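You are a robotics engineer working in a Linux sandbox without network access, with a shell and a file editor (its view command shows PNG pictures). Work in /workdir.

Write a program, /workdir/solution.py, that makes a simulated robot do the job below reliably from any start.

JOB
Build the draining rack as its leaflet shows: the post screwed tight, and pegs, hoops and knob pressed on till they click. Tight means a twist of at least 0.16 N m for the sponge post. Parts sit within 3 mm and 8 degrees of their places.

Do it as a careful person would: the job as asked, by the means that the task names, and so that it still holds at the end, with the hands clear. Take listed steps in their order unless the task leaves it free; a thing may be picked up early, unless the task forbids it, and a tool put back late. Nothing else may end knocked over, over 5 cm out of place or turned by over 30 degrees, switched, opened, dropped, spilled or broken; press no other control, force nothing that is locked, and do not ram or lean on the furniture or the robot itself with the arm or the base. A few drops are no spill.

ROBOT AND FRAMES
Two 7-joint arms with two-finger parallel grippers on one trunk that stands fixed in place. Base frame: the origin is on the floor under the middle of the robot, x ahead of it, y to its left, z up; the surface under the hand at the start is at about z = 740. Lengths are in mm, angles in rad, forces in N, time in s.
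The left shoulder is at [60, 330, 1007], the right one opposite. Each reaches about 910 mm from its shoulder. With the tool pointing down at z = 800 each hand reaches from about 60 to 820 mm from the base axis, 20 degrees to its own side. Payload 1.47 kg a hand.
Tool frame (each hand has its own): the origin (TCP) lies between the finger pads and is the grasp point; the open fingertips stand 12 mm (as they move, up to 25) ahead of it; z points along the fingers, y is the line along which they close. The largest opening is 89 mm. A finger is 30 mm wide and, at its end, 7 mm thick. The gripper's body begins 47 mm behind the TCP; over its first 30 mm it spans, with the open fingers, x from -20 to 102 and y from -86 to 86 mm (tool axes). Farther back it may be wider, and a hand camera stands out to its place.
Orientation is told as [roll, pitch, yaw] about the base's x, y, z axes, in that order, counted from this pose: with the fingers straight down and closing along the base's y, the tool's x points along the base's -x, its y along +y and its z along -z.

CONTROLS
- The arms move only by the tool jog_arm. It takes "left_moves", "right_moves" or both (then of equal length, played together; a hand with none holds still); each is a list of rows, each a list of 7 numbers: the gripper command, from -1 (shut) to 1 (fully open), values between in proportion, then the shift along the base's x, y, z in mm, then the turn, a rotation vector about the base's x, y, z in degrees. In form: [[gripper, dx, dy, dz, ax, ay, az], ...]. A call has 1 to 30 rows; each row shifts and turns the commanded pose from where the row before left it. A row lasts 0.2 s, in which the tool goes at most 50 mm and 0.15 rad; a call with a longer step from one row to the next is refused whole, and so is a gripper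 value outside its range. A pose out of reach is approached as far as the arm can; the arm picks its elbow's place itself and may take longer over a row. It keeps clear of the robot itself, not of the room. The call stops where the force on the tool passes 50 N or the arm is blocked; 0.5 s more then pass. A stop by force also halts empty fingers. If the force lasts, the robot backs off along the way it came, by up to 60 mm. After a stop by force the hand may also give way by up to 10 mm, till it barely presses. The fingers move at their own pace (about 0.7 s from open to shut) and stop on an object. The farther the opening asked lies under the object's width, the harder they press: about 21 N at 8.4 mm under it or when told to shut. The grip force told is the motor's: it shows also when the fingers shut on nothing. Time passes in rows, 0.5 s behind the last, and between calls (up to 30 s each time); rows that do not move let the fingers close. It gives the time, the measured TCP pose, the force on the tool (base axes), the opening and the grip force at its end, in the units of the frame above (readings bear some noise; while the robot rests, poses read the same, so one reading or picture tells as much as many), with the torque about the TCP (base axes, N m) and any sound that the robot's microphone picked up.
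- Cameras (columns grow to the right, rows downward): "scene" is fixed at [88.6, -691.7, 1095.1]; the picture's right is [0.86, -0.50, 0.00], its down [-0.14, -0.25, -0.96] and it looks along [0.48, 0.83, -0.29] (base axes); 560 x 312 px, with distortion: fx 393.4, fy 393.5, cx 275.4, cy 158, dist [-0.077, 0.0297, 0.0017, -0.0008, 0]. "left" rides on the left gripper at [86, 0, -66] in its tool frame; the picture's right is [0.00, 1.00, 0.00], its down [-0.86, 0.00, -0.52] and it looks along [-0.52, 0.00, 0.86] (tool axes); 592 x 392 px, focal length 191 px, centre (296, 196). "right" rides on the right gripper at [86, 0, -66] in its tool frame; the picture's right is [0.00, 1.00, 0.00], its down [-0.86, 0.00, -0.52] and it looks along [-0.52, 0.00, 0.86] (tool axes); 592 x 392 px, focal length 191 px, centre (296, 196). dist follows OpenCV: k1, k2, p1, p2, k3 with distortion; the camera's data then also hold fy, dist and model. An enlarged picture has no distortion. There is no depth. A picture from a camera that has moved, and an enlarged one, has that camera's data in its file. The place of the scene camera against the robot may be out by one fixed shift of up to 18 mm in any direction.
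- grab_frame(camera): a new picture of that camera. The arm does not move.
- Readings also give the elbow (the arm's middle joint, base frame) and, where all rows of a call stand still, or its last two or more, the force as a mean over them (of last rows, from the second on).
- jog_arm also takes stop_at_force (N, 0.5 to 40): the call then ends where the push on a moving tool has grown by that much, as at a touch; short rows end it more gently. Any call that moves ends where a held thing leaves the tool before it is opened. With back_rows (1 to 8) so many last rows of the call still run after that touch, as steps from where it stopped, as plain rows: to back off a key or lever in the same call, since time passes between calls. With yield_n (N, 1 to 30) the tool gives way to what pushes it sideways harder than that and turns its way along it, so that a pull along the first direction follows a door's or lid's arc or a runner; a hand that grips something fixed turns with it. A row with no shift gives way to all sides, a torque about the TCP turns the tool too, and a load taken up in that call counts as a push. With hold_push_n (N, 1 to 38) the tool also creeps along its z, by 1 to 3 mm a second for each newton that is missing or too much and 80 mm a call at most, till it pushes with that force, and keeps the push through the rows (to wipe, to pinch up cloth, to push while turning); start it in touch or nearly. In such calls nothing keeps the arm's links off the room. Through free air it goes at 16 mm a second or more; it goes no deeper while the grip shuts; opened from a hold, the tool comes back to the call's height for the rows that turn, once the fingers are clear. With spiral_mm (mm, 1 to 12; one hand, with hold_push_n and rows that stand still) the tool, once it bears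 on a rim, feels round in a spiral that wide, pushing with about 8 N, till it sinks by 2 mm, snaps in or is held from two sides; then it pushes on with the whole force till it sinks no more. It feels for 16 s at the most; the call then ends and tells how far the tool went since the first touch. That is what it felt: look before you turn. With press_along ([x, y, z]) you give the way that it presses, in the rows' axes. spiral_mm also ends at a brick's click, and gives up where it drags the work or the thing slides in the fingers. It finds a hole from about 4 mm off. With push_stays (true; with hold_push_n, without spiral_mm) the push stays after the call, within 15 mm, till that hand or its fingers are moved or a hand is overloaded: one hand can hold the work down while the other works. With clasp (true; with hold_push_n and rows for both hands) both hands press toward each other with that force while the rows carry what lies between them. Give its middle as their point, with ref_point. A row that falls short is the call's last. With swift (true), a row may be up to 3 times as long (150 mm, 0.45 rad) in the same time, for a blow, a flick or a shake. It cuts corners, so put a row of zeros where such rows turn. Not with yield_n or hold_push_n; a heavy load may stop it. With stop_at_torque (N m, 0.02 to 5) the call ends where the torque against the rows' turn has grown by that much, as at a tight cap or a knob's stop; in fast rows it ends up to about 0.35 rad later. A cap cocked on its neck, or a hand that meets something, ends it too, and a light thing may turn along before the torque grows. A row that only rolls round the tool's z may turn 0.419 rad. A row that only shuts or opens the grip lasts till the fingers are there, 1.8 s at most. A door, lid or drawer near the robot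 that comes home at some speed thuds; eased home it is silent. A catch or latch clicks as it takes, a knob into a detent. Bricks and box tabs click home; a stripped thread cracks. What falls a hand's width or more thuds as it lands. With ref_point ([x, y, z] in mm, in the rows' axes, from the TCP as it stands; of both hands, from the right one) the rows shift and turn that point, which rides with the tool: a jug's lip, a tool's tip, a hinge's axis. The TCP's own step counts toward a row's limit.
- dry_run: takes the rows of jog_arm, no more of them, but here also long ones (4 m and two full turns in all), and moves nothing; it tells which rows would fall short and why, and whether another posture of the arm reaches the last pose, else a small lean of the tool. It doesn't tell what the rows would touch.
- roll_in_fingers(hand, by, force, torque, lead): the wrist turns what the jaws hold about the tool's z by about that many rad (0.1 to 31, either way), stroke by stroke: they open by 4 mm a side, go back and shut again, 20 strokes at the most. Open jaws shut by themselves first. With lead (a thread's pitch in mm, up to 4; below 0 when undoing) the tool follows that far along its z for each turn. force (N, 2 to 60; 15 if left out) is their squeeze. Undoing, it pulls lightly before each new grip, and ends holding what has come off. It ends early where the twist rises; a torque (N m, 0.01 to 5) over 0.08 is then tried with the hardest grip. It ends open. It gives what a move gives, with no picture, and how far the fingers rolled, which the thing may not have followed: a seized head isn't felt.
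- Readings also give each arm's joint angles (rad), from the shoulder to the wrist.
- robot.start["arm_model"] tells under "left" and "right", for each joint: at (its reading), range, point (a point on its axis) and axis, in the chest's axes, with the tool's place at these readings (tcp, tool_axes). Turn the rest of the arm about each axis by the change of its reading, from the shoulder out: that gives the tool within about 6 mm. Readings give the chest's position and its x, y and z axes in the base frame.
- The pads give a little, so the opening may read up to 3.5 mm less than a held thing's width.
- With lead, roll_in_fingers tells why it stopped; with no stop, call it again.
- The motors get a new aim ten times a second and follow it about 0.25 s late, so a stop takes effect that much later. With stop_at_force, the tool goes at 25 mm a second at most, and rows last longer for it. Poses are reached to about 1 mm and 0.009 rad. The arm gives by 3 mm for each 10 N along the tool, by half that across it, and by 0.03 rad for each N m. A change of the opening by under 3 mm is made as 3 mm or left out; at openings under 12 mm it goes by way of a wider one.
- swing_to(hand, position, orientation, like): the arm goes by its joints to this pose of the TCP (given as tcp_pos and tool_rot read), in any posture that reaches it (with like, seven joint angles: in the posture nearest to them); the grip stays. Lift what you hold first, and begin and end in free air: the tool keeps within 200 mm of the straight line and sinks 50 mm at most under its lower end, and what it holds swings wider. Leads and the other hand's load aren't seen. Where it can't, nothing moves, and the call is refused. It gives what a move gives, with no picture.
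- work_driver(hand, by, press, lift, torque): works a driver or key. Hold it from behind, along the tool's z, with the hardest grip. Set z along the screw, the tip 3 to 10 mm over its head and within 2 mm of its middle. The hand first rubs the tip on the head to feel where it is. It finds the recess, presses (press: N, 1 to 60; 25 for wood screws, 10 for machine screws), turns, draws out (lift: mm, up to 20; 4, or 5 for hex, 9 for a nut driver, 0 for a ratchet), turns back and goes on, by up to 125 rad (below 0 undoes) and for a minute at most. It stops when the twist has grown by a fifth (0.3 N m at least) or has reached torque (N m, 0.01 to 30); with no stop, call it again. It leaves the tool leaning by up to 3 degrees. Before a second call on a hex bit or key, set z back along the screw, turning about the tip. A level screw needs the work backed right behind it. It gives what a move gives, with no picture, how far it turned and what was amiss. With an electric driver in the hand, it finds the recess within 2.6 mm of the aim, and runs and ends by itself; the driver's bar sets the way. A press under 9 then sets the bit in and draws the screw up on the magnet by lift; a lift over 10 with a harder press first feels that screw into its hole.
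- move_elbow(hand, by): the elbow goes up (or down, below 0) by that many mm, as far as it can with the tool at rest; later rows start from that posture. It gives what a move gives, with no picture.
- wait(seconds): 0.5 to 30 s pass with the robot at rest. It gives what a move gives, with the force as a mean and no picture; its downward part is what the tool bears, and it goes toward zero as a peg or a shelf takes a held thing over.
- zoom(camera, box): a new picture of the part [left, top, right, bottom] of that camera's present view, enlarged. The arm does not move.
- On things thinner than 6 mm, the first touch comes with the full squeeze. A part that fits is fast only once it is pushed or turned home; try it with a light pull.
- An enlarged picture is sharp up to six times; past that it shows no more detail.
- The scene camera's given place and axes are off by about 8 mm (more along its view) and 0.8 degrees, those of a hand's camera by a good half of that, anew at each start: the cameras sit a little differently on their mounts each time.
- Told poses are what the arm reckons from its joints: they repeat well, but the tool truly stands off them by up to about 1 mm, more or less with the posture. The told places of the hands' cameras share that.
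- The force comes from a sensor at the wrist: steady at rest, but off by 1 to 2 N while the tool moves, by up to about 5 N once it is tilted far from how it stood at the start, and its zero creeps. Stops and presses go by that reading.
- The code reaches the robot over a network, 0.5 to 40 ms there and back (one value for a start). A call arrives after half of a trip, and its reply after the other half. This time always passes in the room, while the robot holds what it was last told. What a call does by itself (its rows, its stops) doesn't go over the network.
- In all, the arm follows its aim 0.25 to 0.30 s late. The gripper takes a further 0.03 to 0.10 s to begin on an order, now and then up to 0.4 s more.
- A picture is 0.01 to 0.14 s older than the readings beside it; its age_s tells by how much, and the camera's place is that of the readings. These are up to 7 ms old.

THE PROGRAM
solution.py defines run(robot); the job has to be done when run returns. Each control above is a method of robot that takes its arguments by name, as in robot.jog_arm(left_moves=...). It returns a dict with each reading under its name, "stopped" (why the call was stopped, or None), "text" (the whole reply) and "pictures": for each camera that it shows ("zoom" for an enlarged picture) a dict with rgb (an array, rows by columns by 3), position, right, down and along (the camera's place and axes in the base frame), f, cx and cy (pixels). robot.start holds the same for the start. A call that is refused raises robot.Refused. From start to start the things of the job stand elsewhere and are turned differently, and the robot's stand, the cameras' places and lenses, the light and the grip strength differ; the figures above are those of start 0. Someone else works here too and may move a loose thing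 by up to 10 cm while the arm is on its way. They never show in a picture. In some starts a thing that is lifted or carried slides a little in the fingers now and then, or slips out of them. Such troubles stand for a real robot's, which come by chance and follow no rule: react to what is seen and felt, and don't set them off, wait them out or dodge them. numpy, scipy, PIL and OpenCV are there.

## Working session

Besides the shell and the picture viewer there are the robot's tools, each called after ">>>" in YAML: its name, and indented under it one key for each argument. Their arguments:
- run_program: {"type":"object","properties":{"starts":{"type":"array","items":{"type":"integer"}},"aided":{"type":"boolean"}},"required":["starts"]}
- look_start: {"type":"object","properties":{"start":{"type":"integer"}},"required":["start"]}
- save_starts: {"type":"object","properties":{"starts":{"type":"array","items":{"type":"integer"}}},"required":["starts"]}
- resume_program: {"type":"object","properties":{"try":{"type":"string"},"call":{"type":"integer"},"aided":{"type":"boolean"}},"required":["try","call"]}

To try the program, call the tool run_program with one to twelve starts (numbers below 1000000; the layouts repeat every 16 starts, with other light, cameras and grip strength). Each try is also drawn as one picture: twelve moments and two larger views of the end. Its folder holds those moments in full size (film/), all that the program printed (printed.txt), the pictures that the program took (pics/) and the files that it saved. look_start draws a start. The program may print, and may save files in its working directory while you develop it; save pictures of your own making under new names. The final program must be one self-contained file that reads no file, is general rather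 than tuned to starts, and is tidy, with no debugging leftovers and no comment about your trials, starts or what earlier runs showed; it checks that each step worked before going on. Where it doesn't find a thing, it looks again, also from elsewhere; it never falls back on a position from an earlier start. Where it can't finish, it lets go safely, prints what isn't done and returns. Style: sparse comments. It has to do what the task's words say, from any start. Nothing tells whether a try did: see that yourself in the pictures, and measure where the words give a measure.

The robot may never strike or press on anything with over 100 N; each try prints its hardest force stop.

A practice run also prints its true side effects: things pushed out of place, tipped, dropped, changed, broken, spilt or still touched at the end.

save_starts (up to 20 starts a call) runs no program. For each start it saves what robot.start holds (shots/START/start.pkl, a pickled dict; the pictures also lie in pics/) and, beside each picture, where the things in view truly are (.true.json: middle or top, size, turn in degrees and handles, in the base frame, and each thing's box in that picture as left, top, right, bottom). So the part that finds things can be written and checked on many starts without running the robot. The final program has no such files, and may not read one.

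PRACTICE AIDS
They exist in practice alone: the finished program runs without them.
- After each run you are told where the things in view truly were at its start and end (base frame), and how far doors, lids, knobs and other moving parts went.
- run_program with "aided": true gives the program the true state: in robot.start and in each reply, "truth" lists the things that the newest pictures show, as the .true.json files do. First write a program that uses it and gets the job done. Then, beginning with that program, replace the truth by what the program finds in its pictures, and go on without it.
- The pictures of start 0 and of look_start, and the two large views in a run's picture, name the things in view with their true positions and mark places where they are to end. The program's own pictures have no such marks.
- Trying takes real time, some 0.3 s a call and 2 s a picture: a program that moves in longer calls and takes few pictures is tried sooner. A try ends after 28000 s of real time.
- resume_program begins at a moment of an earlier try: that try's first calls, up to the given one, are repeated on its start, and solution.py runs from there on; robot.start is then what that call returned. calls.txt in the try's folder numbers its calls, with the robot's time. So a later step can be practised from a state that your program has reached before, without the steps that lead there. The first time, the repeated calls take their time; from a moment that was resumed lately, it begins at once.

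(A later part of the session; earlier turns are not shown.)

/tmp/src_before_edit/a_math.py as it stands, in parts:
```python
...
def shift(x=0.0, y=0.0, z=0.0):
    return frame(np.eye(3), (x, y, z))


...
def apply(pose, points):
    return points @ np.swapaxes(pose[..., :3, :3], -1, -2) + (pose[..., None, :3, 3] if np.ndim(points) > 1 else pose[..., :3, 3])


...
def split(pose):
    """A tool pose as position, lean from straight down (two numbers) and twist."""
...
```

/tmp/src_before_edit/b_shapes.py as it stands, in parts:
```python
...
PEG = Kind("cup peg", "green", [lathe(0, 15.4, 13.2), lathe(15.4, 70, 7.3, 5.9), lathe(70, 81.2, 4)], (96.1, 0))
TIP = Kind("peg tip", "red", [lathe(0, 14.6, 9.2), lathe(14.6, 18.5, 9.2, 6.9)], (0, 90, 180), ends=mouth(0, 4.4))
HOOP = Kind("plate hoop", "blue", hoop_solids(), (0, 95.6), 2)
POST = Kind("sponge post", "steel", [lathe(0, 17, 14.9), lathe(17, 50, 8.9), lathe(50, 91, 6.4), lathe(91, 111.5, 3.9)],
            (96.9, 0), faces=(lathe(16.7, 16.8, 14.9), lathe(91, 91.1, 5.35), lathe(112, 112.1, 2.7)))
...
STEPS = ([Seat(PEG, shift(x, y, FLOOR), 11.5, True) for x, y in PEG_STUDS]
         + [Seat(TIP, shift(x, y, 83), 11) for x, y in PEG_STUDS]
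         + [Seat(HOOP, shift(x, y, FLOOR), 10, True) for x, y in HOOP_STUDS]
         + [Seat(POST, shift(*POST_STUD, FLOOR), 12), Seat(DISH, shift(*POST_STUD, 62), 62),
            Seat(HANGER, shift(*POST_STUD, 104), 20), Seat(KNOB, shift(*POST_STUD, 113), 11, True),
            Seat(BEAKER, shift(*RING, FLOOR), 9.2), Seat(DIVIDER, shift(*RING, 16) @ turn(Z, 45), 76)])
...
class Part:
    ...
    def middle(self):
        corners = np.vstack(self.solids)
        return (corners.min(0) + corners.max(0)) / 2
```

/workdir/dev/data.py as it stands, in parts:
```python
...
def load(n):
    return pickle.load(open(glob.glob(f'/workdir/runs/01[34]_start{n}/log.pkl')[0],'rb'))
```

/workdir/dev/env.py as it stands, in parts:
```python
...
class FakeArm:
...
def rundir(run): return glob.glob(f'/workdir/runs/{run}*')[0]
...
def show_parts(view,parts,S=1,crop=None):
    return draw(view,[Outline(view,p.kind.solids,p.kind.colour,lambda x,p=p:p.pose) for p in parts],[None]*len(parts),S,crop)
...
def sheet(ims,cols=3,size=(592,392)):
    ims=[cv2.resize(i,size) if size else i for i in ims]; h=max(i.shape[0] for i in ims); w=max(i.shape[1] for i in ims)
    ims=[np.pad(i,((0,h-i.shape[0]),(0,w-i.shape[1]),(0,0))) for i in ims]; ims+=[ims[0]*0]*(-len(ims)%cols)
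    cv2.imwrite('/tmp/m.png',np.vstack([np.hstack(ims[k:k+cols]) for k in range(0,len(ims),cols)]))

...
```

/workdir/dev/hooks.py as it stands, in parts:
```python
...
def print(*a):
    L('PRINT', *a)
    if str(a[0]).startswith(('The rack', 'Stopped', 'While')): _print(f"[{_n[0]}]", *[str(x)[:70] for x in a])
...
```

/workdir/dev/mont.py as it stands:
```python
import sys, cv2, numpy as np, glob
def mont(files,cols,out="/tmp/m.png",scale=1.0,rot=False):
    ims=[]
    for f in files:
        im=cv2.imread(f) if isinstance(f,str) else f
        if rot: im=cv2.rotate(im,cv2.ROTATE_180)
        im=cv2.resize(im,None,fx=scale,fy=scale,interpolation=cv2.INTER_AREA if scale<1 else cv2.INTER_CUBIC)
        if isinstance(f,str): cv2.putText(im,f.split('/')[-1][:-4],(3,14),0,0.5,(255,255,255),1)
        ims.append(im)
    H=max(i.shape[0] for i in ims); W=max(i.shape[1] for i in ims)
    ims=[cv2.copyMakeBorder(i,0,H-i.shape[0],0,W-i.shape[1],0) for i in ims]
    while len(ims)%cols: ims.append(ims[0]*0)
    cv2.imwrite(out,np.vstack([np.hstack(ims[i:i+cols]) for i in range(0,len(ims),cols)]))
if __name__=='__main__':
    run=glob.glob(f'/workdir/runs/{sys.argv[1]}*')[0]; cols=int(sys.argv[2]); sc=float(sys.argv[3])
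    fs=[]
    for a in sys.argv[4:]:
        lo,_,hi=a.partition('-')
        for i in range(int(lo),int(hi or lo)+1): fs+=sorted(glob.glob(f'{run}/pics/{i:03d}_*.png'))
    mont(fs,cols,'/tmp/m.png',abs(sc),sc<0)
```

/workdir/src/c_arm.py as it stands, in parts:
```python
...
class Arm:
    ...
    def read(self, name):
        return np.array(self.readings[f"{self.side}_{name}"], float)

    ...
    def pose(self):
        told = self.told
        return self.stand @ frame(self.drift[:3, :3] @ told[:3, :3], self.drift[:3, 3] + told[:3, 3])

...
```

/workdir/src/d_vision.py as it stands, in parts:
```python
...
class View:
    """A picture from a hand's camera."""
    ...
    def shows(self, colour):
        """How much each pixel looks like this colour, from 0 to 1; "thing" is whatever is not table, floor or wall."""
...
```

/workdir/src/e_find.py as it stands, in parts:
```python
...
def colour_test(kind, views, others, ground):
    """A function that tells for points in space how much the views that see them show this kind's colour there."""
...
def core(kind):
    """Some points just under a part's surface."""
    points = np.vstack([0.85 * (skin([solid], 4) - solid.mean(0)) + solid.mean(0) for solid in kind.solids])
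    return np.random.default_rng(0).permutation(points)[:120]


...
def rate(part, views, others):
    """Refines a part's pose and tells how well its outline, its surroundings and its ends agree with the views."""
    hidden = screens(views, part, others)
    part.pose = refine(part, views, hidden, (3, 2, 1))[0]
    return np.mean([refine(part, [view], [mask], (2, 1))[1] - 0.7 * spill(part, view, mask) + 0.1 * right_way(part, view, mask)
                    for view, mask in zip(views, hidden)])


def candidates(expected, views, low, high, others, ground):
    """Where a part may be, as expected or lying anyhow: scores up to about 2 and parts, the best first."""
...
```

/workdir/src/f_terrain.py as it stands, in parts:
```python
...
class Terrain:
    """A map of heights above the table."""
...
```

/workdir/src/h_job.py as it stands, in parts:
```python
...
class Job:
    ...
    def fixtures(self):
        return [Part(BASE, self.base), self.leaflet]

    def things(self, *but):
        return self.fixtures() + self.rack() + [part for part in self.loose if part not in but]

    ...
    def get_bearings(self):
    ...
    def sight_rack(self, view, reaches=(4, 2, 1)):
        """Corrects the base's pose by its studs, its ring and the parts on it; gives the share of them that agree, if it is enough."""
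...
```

```bash
cd /workdir && python3 - <<'E'
import cv2,numpy as np,glob
ims=[]
for n in (597,608,622,634,638,642,646,671,675,707,736,741):
    p=glob.glob(f'runs/044_start134/pics/{n}_*.png')[0]; im=cv2.resize(cv2.imread(p),(592,392)); cv2.putText(im,str(n),(3,22),0,0.8,(255,255,0),2); ims.append(im)
cv2.imwrite('/tmp/m.png',np.vstack([np.hstack(ims[k:k+3]) for k in range(0,12,3)]))
E
cat dev/env.py
```

```text
import glob,sys,types,pickle,time
sys.path.insert(0,'/workdir/dev')
for _f in sorted(glob.glob('/workdir/src/[a-z]_*.py')): exec(compile(open(_f).read(),_f,'exec'))
from mont import mont
np.set_printoptions(precision=2,suppress=True,linewidth=190)
KINDS={k.name:k for k in KIT}
class FakeArm:
    def __init__(s,side,st=None,opening=89):
        s.side=side; s.mount=s.stand=np.eye(4); s.white=None; s.opening=opening
        if st: s.__dict__.update(st)
def pickles(path):
    out=[]
    with open(path,'rb') as f:
        while True:
            try: out.append(pickle.load(f))
            except EOFError: return out
def rundir(run): return glob.glob(f'/workdir/runs/{run}*')[0]
_E={}
def load_views(run,c0=0,c1=1e9,keep=lambda e:True):
    if run not in _E: _E.clear(); _E[run]=pickles(rundir(run)+'/views.pkl')
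    E=_E[run]; last=E[-1]['state']; V=[]
    for e in E:
        if not(c0<=e["state"]["call"]<=c1 and keep(e)): continue
        st=e['state']; s=e['side']; p=dict(e['pic']); p['rgb']=cv2.imdecode(p['rgb'],1)
        a=FakeArm(s,last['arms'][s],st['readings'][s+'_grip_width']); v=View(a,p); v.state=st; v.stack=e['stack']; v.truth=e['truth']; v.call=st['call']; V.append(v)
    return V
def fake_job(st):
    j=Job.__new__(Job); j.base=st['base']; j.leaflet=Part(LEAFLET,st['leaflet']); j.loose=[Part(KINDS[n],p) for n,p in st['loose']]
    j.fitted=[STEPS[i] for i in st['fitted']]; j.hold=st['hold']; j.found=j.lost=None; j.tight=False; j.unheard=0; j.misses=[]; j.area=st['area']; j.bounds=st['bounds']; j.move=None
    if st['move']: k=KINDS[st['move'][0]]; j.move=types.SimpleNamespace(part=Part(k,np.eye(4)),grip=Grip(**st['move'][1]) if isinstance(st['move'][1],dict) else GRIPS[k][st['move'][1]])
    return j
def draw(view,outs,xs,S=1,crop=None):
    im=cv2.resize(view.rgb[...,::-1],None,fx=S,fy=S,interpolation=cv2.INTER_CUBIC); allp=[]
    for o,x in zip(outs,xs):
        if o.view is not view: continue
        o.match(x,1); ok=o.agrees(x); px=(view.pixels(apply(o.to_camera(x),o.points))+.5)*S-.5; allp+=list(px)
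        for (u,v),k in zip(px,ok):
            if 0<=u<im.shape[1]-1 and 0<=v<im.shape[0]-1: cv2.circle(im,(int(round(u)),int(round(v))),S//3,(255,255,0) if k else (255,0,255),-1)
    if crop and allp:
        a=np.maximum(np.min(allp,0)-crop,0).astype(int); b=(np.max(allp,0)+crop).astype(int); im=im[a[1]:b[1],a[0]:b[0]]
    return im
def show_parts(view,parts,S=1,crop=None):
    return draw(view,[Outline(view,p.kind.solids,p.kind.colour,lambda x,p=p:p.pose) for p in parts],[None]*len(parts),S,crop)
def real_job(S):
    j=fake_job(S); j.clutter=cv2.imdecode(S['clutter'],0); j.arms=[]; rd=dict(S['readings'])
    for side in('left','right'):
        a=Arm.__new__(Arm); a.side=side; a.readings=rd; a.outward=1 if side=='left' else -1
        a.zero,a.limits,a.pivots,a.axes,a.tool,_=S['model'][side]; a.__dict__.update(S['arms'][side]); j.arms.append(a)
    j.planner=Planner(j.arms); j.busy=None; return j
def rack_overlay(v,j,S=2,crop=None):
    outs=[Outline(v,s,'white',lambda x:j.base) for s in(STUD_TOPS,RING_TOP)]+[Outline(v,p.kind.solids,p.kind.colour,lambda x,p=p:p.pose) for p in j.rack()]
    if j.hold is not None: outs.append(Outline(v,j.move.part.kind.solids,j.move.part.kind.colour,lambda x:v.tool@j.hold))
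    return draw(v,outs,[None]*len(outs),S,crop)

def state_at(run,call): return [s for s in pickles(rundir(run)+'/states.pkl') if s['call']<=call][-1]
def true(v,name): return [t for t in v.truth or () if name in t['name']]
def sheet(ims,cols=3,size=(592,392)):
    ims=[cv2.resize(i,size) if size else i for i in ims]; h=max(i.shape[0] for i in ims); w=max(i.shape[1] for i in ims)
    ims=[np.pad(i,((0,h-i.shape[0]),(0,w-i.shape[1]),(0,0))) for i in ims]; ims+=[ims[0]*0]*(-len(ims)%cols)
    cv2.imwrite('/tmp/m.png',np.vstack([np.hstack(ims[k:k+cols]) for k in range(0,len(ims),cols)]))

def crop(v,p,r=28,size=196):
    c=v.project(np.array(p,float)[None])[0]; k=r*v.f/apply(inv(v.pose),np.array(p,float))[2]
    M=np.array([[size/2/k,0,size/2-c[0]*size/2/k],[0,size/2/k,size/2-c[1]*size/2/k]]); im=cv2.warpAffine(v.rgb[...,::-1],M,(size,size),flags=cv2.INTER_CUBIC)
    im=np.uint8(255*(im/255)**0.7); cv2.putText(im,str(v.call),(2,12),0,.4,(255,255,255)); return im
```

View /tmp/m.png

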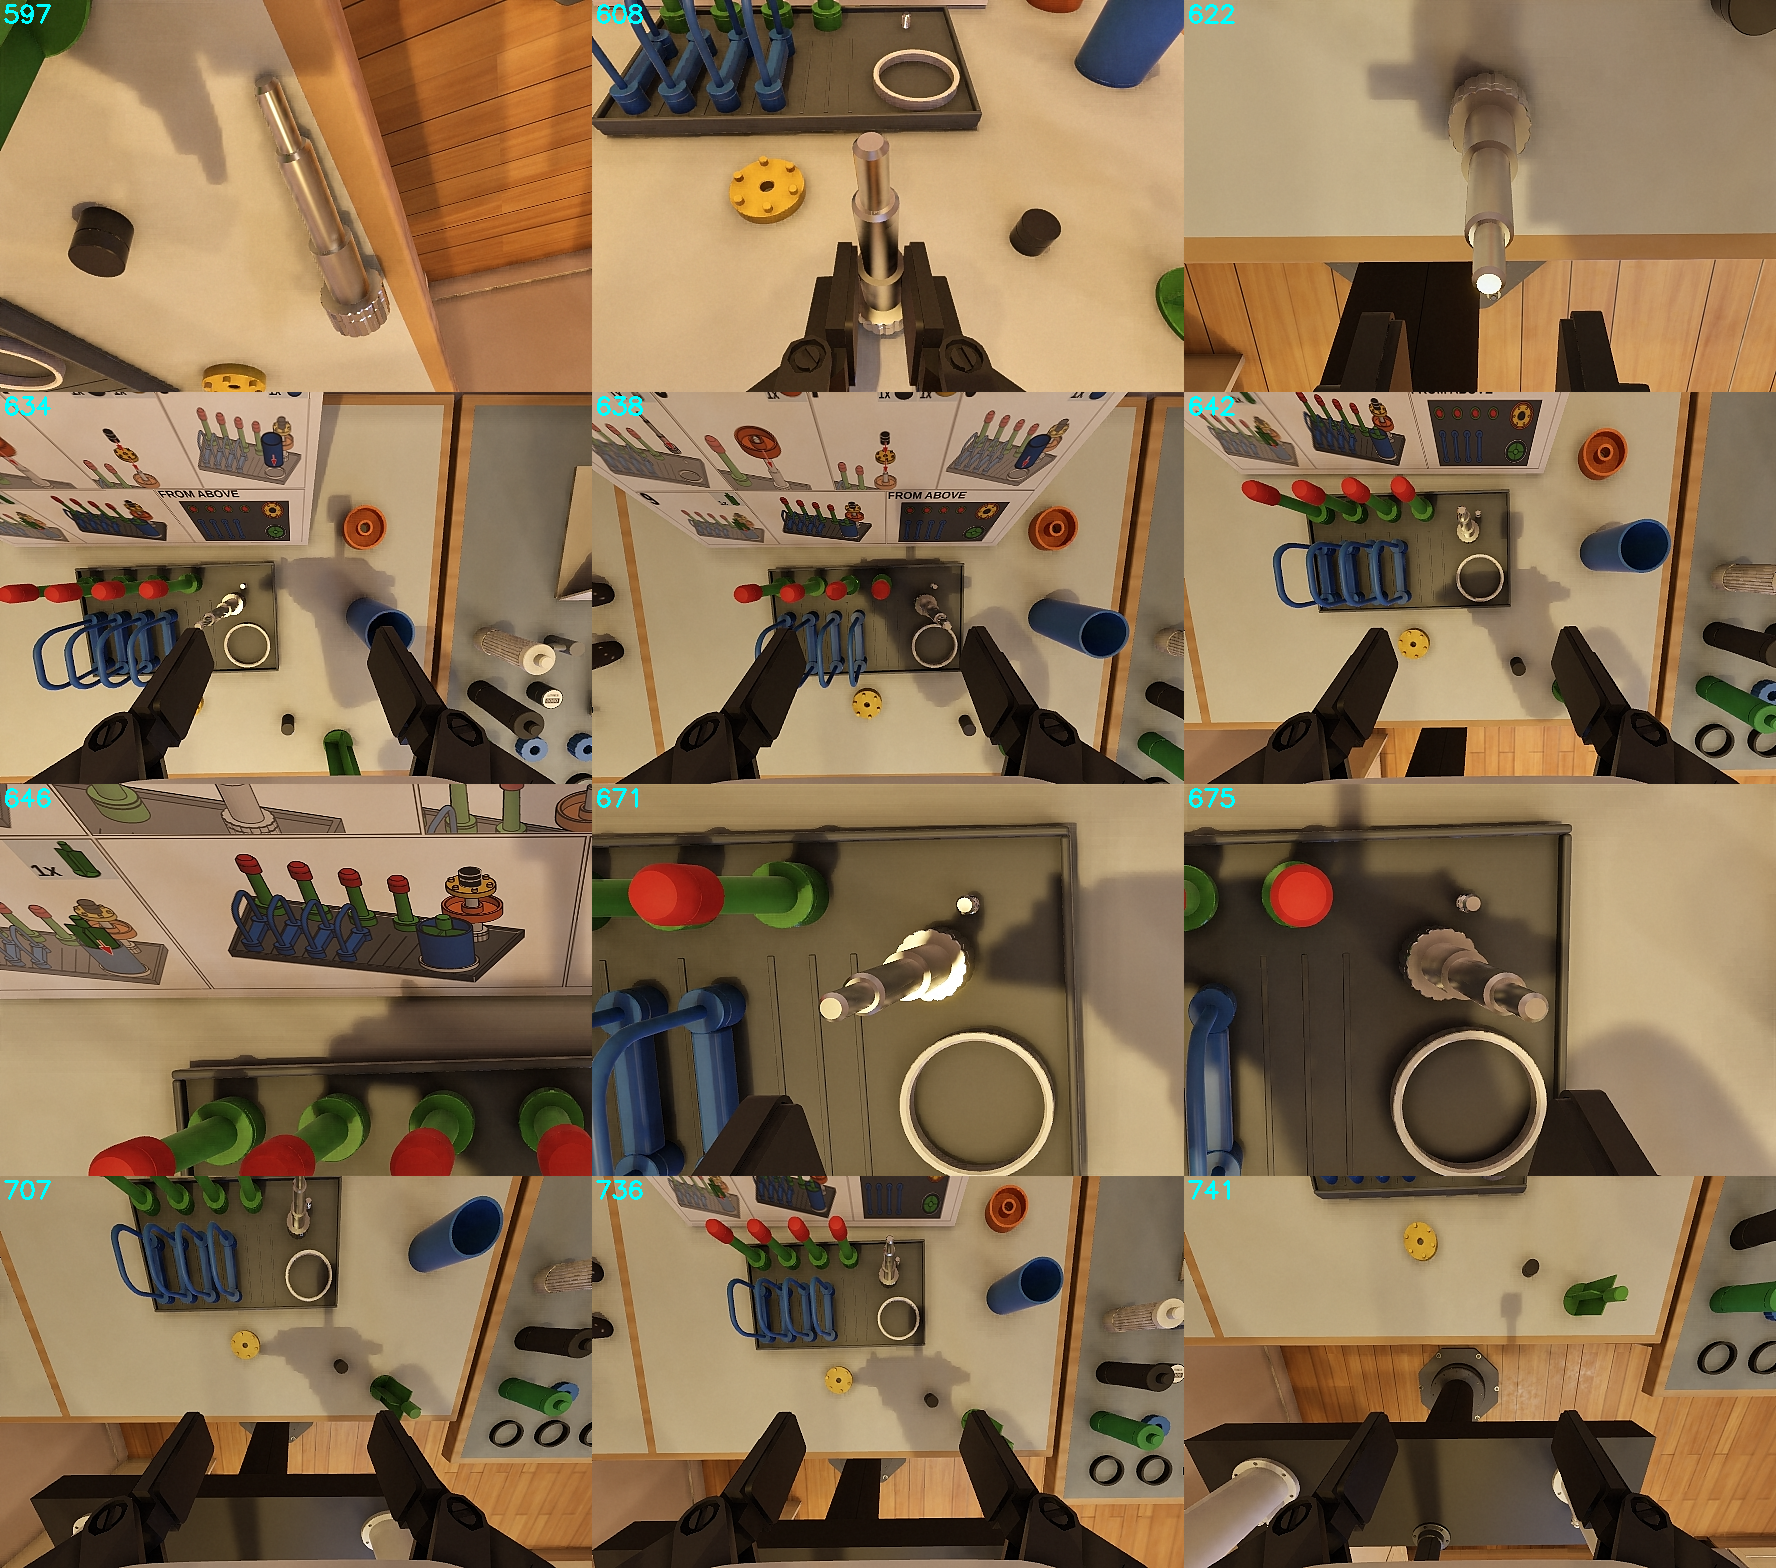

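```bash
cd /workdir && ls dev; cat > dev/plain.py <<'E'
"""views and a job's knowledge from a try without hooks"""
exec(open('/workdir/dev/env.py').read())
import json
def plain_views(run,arms,nums,side=None):
    V=[]
    for n in nums:
        p=glob.glob(f'{rundir(run)}/pics/{n:03d}_*.png')[0]; j=json.load(open(p[:-3]+'json')); j['rgb']=cv2.imread(p)[...,::-1].copy()
        s=p.split('_')[-1][:-4]; v=View(arms[side if s=='zoom' else s],j); v.call=n; V.append(v)
    return V
def plain_nums(run): return sorted({int(p.split('/')[-1].split('_')[0]) for p in glob.glob(rundir(run)+'/pics/*.png')})[1:]
def plain_job(run):
    arms={s:FakeArm(s) for s in('left','right')}
    j=Job.__new__(Job); j.arms=list(arms.values()); j.loose=[]; j.fitted=[]; j.hold=None; j.misses=[]; j.found=j.lost=None
    j.survey=lambda z:plain_views(run,arms,plain_nums(run)[:12]); j.get_bearings(); return j,arms
E
cat > /tmp/t.py <<'E'
exec(open('/workdir/dev/plain.py').read())
run='044_start134'; j,arms=plain_job(run)
j.fitted=STEPS[:12]; j.loose=[p for p in j.loose if p.kind not in(PEG,TIP,HOOP,POST)]
V=plain_views(run,arms,(634,638,642),'right'); C=plain_views(run,arms,(671,675,680),'right')
for v in V+C: print(j.sight_rack(v))
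pickle.dump(dict(base=j.base,leaflet=j.leaflet.pose,loose=[(p.kind.name,p.pose) for p in j.loose],clutter=j.clutter,arms={s:a.__dict__ for s,a in arms.items()}),open('/tmp/j134.pkl','wb'))
tall=j.clutter*(j.clutter>40); ground,others=Terrain(tall,j.fixtures()),j.things()[1:]
exp=Part(POST,shift(660,-125,860))
for W,r in((V,190),(C,60)):
    spot=exp.middle[:2]; t=time.time()
    R=candidates(exp,W,spot-r,spot+r,others,ground); print(time.time()-t)
    for s,p in R[:6]: print(round(s,2),p.middle,p.pose[:3,2],p.askew)
best=None
for x in range(650,672,3):
  for y in range(-130,-105,3):
    p=Part(POST,shift(x,y,752)); q=rate(p,C,others)
    if not best or q>best[0]: best=q,p
p=best[1]; print(best[0],p.middle)
for W in(V,C): print(rate(Part(POST,p.pose),W,others),colour_test(POST,W,others,ground)(apply(p.pose,core(POST))[None]).mean())
sheet([show_parts(v,[p]) for v in V+C]+[np.uint8(255*v.shows('steel'))[...,None].repeat(3,2) for v in V+C])
E
python3 /tmp/t.py
```

```text
ax.py
base1.pkl
base1.py
cal1.pkl
cal1.py
clut.py
col1.py
collect.py
cover.py
covplot.py
covsum.py
data.py
drop.py
drops.pkl
drops.py
ed.py
ends.py
env.py
final_v1.py
fing1.py
fix004.npy
follow.py
geo0.py
held.pkl
held.py
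hooks.py
ik1.py
ins.py
ins2.py
last.py
leaf1.py
lg.sh
lib0.py
loadtest.py
meas1.py
meas2.py
meas3.py
mkres.py
mont.py
mouth.py
only.py
pins.py
plan1.py
plan2.py
plans.py
post3.py
post4.py
res.py
res2.py
selfhit.py
settle.py
shapefit.py
sm.py
sq.py
srch.py
sur1.pkl
sur1.py
sur1_old.pkl
sur2.pkl
sur2.py
sur3.py
top1.py
unused.py
x1.py
0.8686046511627907
0.89280868385346
0.8466666666666667
0.7419354838709677
0.7553648068669528
0.8082474226804124
3.265843629837036
0.9 [747.97  37.64 784.02] [-0.03 -0.97 -0.23] True
0.76 [745.46  68.63 815.  ] [-0.08 -0.61  0.79] True
0.73 [741.06  95.81 774.52] [0.07 1.   0.04] True
0.71 [743.54 105.85 789.92] [ 0.04  0.89 -0.45] True
0.71 [744.82  87.88 779.86] [ 0.07 -1.    0.06] True
0.71 [744.71  84.23 798.8 ] [ 0.02  0.77 -0.64] True
3.8805277347564697
0.71 [ 656.1  -115.81  809.35] [-0.26 -0.03  0.97] True
0.7 [ 665.54 -116.63  795.75] [0. 0. 1.] False
0.65 [ 652.56 -119.44  800.65] [ 0.26  0.15 -0.95] True
0.59 [ 673.29 -116.63  801.93] [-0.05  0.06 -1.  ] True
0.56 [ 629.41 -139.26  768.07] [-0.79 -0.6  -0.12] False
0.56 [ 661.17 -116.3   825.25] [ 0.01 -0.03  1.  ] True
0.5544527424368435 [ 661.81 -114.41  807.75]
0.49351695270363827 0.4209387512877584
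0.5316674970313092 0.523841188633863
```

View /tmp/m.png

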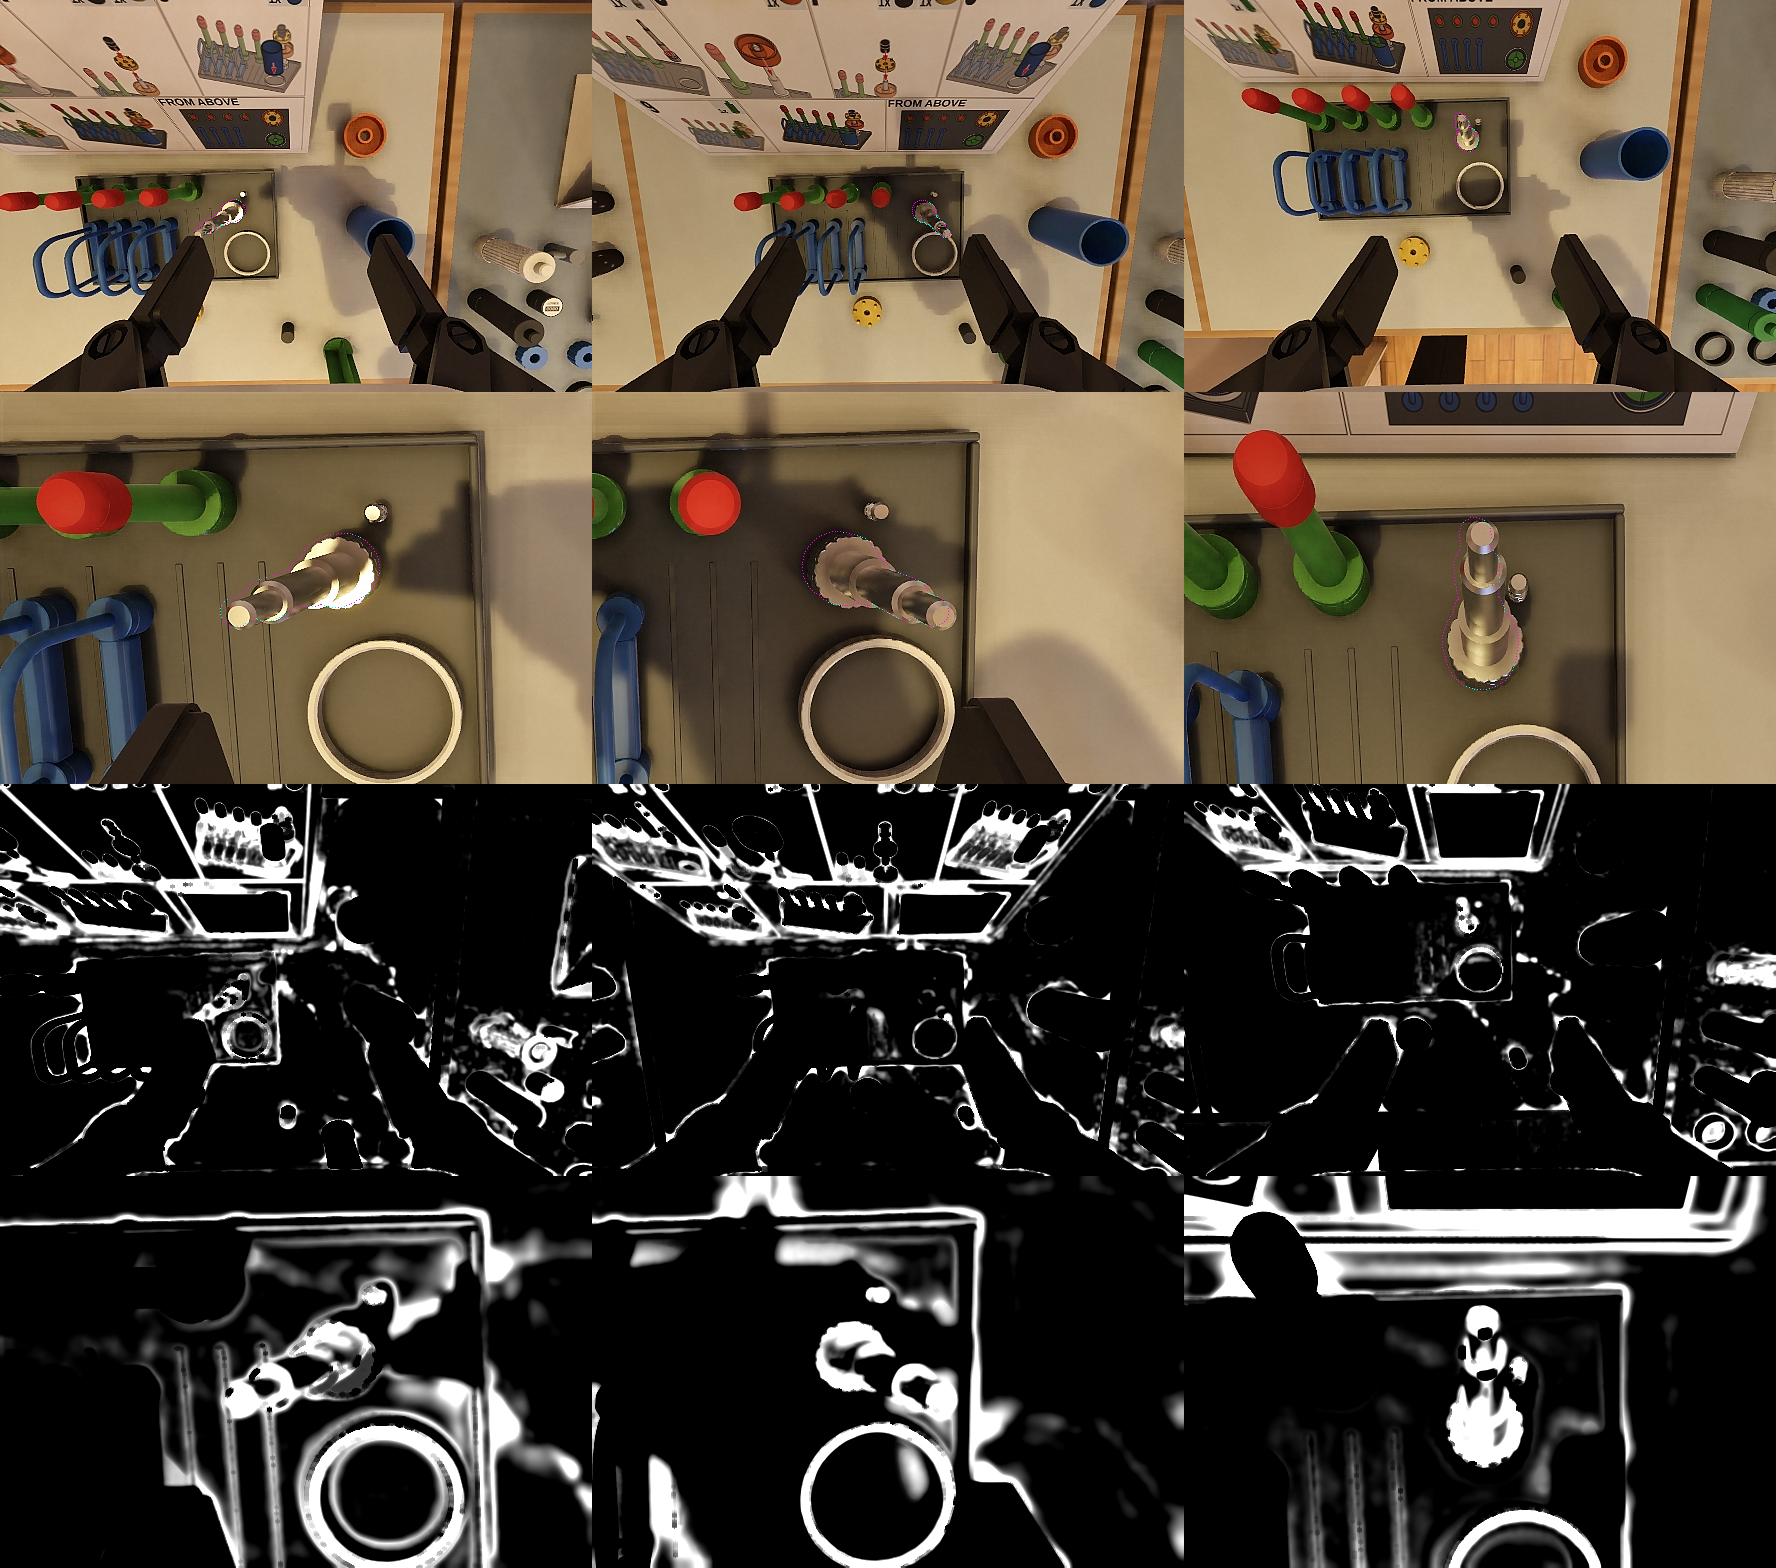

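```bash
cd /workdir && cat dev/srch.py; cat dev/mont.py; cat > dev/pics.py <<'E'
"""pics.py RUN_startN FROM TO: the pictures of a try between two numbers"""
import sys,glob,cv2,numpy as np,json
d=glob.glob(f'/workdir/runs/{sys.argv[1]}*')[0]; a,b=int(sys.argv[2]),int(sys.argv[3]); step=int(sys.argv[4]) if len(sys.argv)>4 else 1
P=[(int(p.split('/')[-1].split('_')[0]),p) for p in glob.glob(d+'/pics/*.png')]
P=sorted(p for p in P if a<=p[0]<=b)[::step][:36]; ims=[]
for n,p in P:
    im=cv2.resize(cv2.imread(p),(300,199)); cv2.putText(im,str(n),(3,16),0,0.55,(255,255,0),2); ims.append(im)
ims+=[ims[0]*0]*(-len(ims)%6)
cv2.imwrite('/tmp/m.png',np.vstack([np.hstack(ims[k:k+6]) for k in range(0,len(ims),6)]))
E
python3 dev/pics.py 044_start132 30 330
```

```text
"""srch.py RUNS [from to] [kind]: all the searches' pictures again"""
exec(open('/workdir/dev/env.py').read())
import os,itertools
ims=[]
for d in sorted(sum([glob.glob(f'/workdir/runs/{r}*') for r in sys.argv[1].split(',')],[])):
    c0,c1=(int(sys.argv[2]),int(sys.argv[3])) if len(sys.argv)>3 else (0,1e9)
    V=load_views(os.path.basename(d),c0,c1,lambda e:'search' in e['stack']); SS=pickles(d+'/states.pkl'); i=0
    while i<len(V)-2:
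        sur='survey' in V[i].stack; vs=V[i:i+(12 if sur else 3)]; i+=len(vs); st=vs[0].state; j=fake_job(st); kind=KINDS[st['lost'][0]]
        if len(sys.argv)>4 and sys.argv[4] not in kind.name: continue
        clutter=cv2.imdecode(SS[0]['clutter'],0); ground=Terrain(clutter,j.fixtures()); lost=Part(kind,st['lost'][1])
        A=np.zeros((3,3)); b=np.zeros(3)
        for v in vs:
            u=unit(v.pose[:3,:3]@np.r_[(np.array(v.rgb.shape[1::-1])/2-v.centre)/v.f,1]); M=np.eye(3)-np.outer(u,u); A+=M; b+=M@v.pose[:3,3]
        mid=np.linalg.solve(A,b)[:2]; t=time.time(); close=vs[0].f>200
        lo,hi=np.add(j.bounds,[[-100],[100]]) if sur else (mid-60,mid+60) if close else (lost.middle[:2]-190,lost.middle[:2]+190)
        C=candidates(lost,vs,lo,hi,j.things()[1:],ground); tried=[]
        for s,p in C:
            if not any(near(p,q.pose,40,181) for _,q in tried): tried.append((s,p))
        T=true(vs[-1],kind.name)
        print(os.path.basename(d)[4:],st['call'],kind.name.split()[-1],'SUR' if sur else 'close' if close else 'local','%.0fs'%(time.time()-t),' '.join('%.2f(%d,%d,%d;%d)%s'%(s,*p.middle[:2],p.middle[2]-740,round(p.pose[2,2]*10),'/'*p.askew) for s,p in tried[:1 if close else 4]),'T',*[np.int32(t['centre']) for t in T if len(T)==1],flush=True)
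        if close: ims.append(show_parts(vs[0],[C[0][1]],1,30))
pickle.dump(ims,open('/tmp/ims.pkl','wb'))
import sys, cv2, numpy as np, glob
def mont(files,cols,out="/tmp/m.png",scale=1.0,rot=False):
    ims=[]
    for f in files:
        im=cv2.imread(f) if isinstance(f,str) else f
        if rot: im=cv2.rotate(im,cv2.ROTATE_180)
        im=cv2.resize(im,None,fx=scale,fy=scale,interpolation=cv2.INTER_AREA if scale<1 else cv2.INTER_CUBIC)
        if isinstance(f,str): cv2.putText(im,f.split('/')[-1][:-4],(3,14),0,0.5,(255,255,255),1)
        ims.append(im)
    H=max(i.shape[0] for i in ims); W=max(i.shape[1] for i in ims)
    ims=[cv2.copyMakeBorder(i,0,H-i.shape[0],0,W-i.shape[1],0) for i in ims]
    while len(ims)%cols: ims.append(ims[0]*0)
    cv2.imwrite(out,np.vstack([np.hstack(ims[i:i+cols]) for i in range(0,len(ims),cols)]))
if __name__=='__main__':
    run=glob.glob(f'/workdir/runs/{sys.argv[1]}*')[0]; cols=int(sys.argv[2]); sc=float(sys.argv[3])
    fs=[]
    for a in sys.argv[4:]:
        lo,_,hi=a.partition('-')
        for i in range(int(lo),int(hi or lo)+1): fs+=sorted(glob.glob(f'{run}/pics/{i:03d}_*.png'))
    mont(fs,cols,'/tmp/m.png',abs(sc),sc<0)
```

View /tmp/m.png

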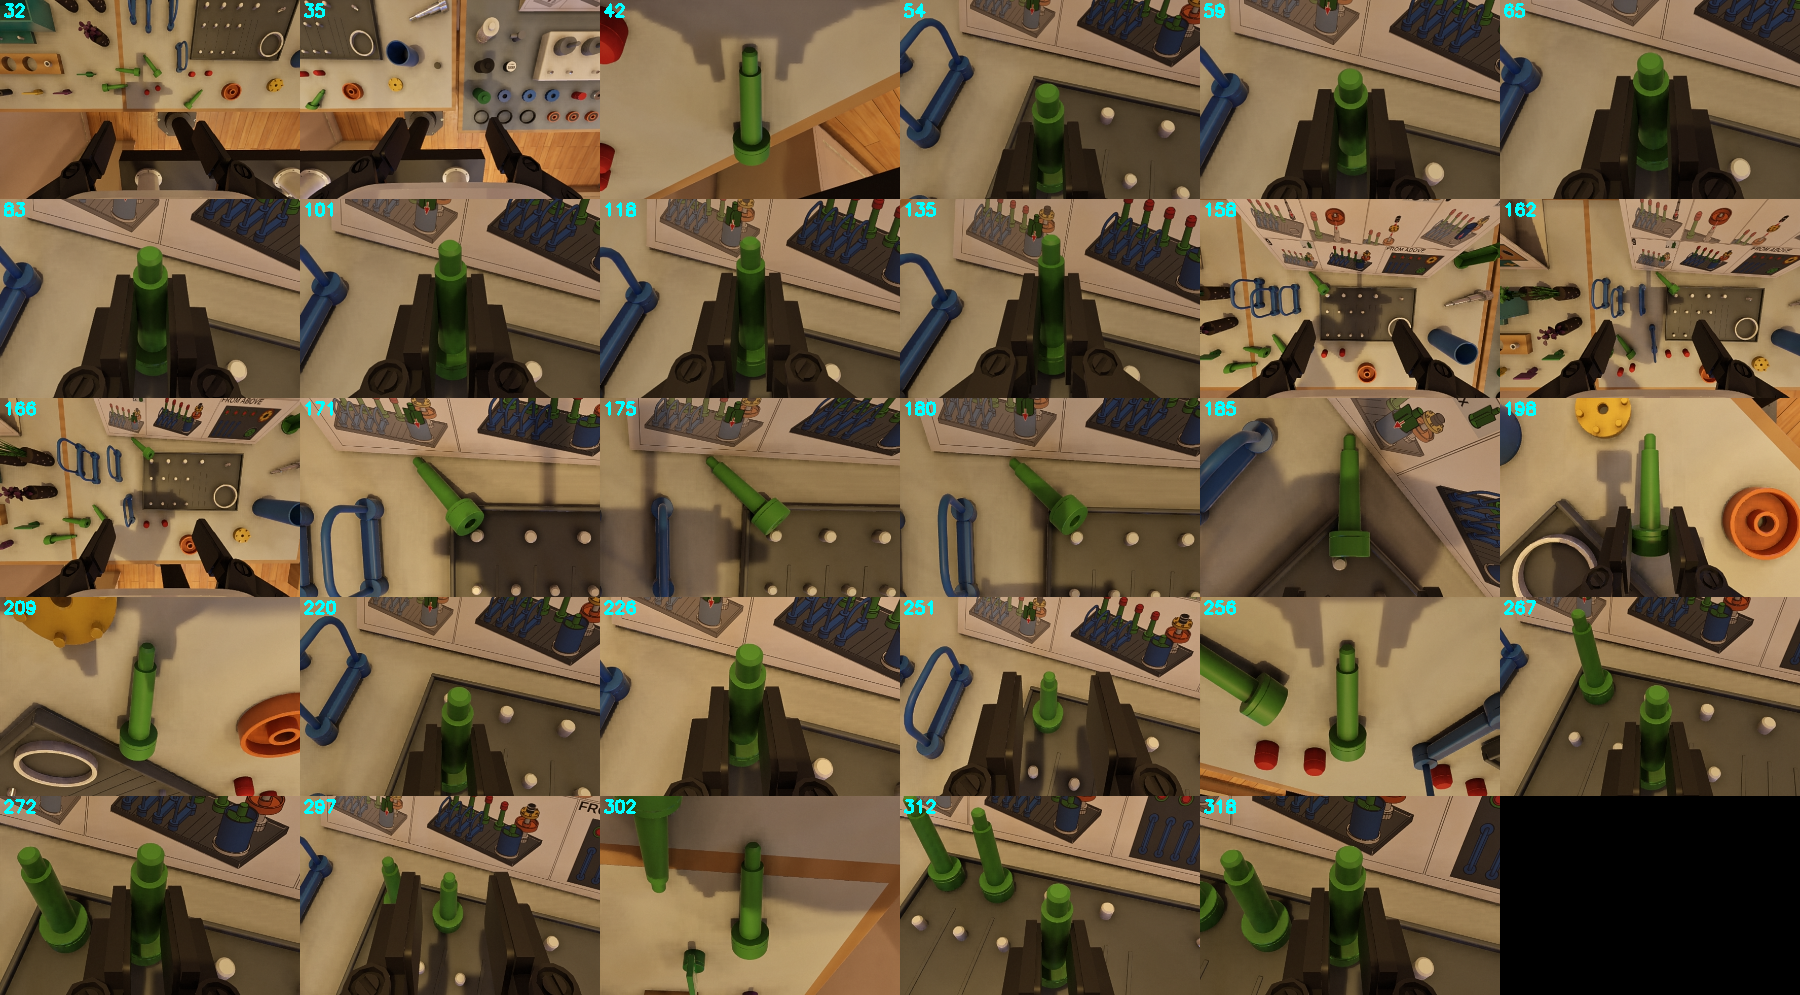

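```bash
cd /workdir && python3 dev/pics.py 044_start124 36 620 3
```

```text
(no output)
```

View /tmp/m.png

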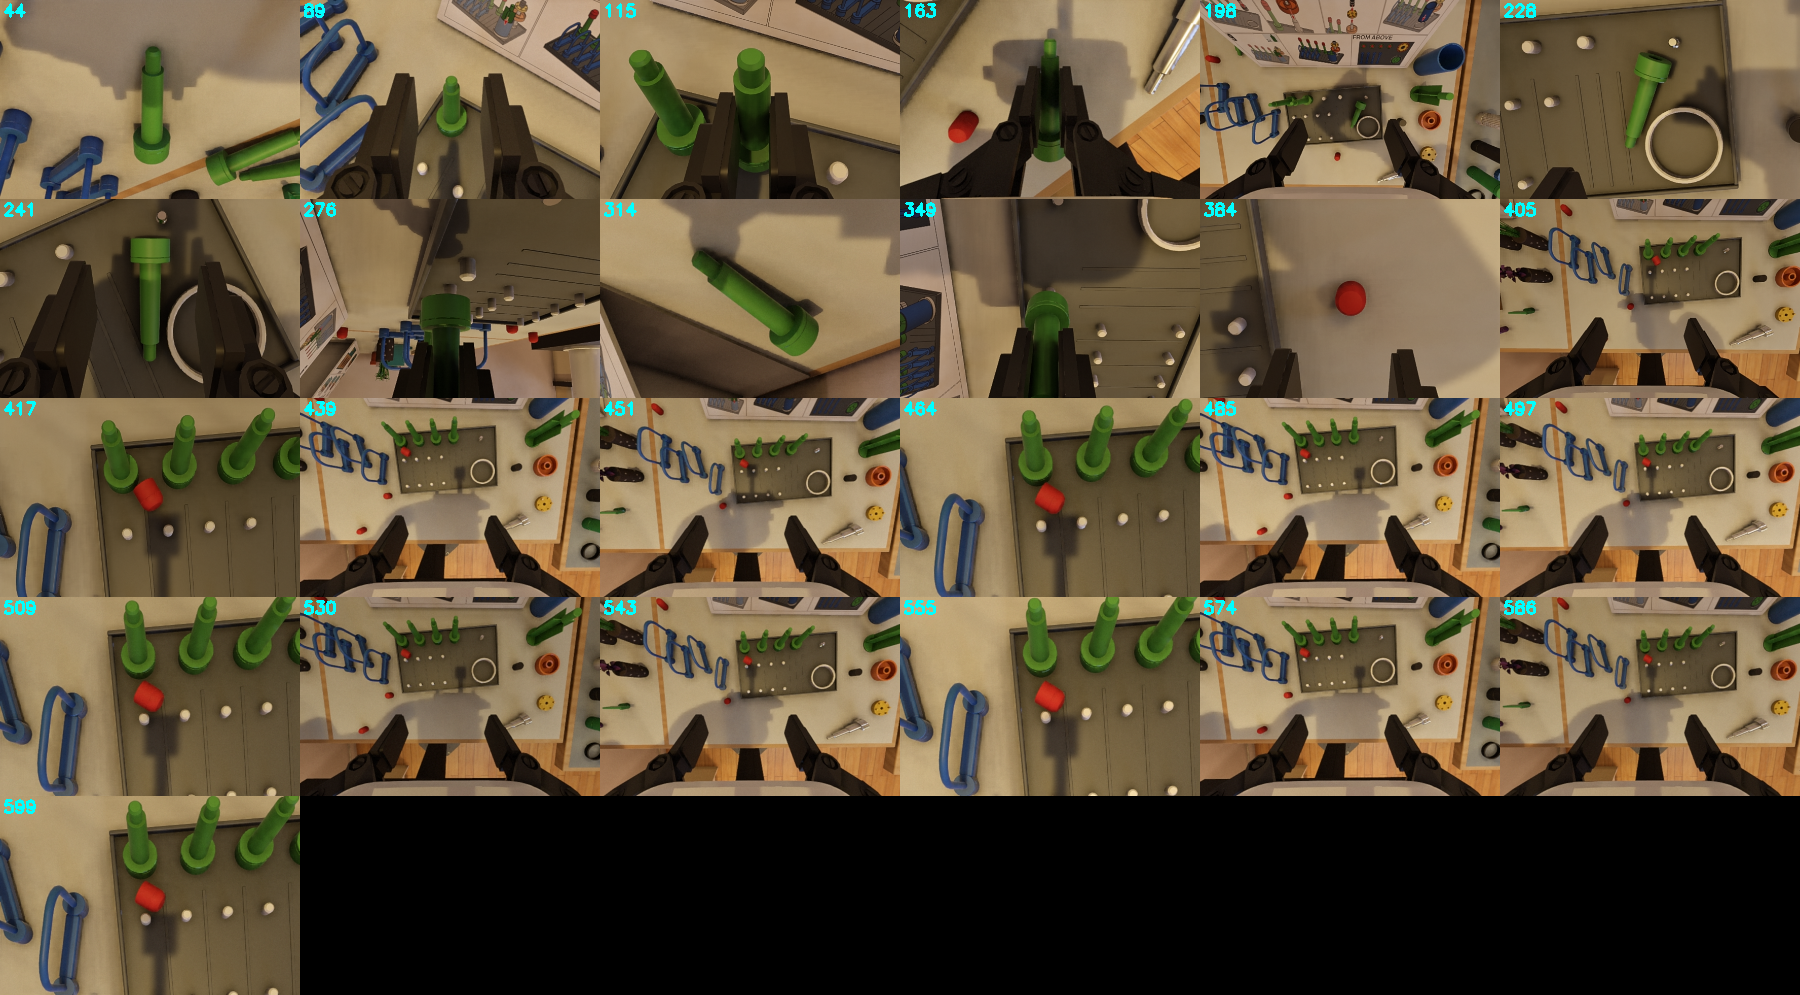

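```bash
cd /workdir && python3 dev/pics.py 044_start124 590 900 2
```

```text
(no output)
```

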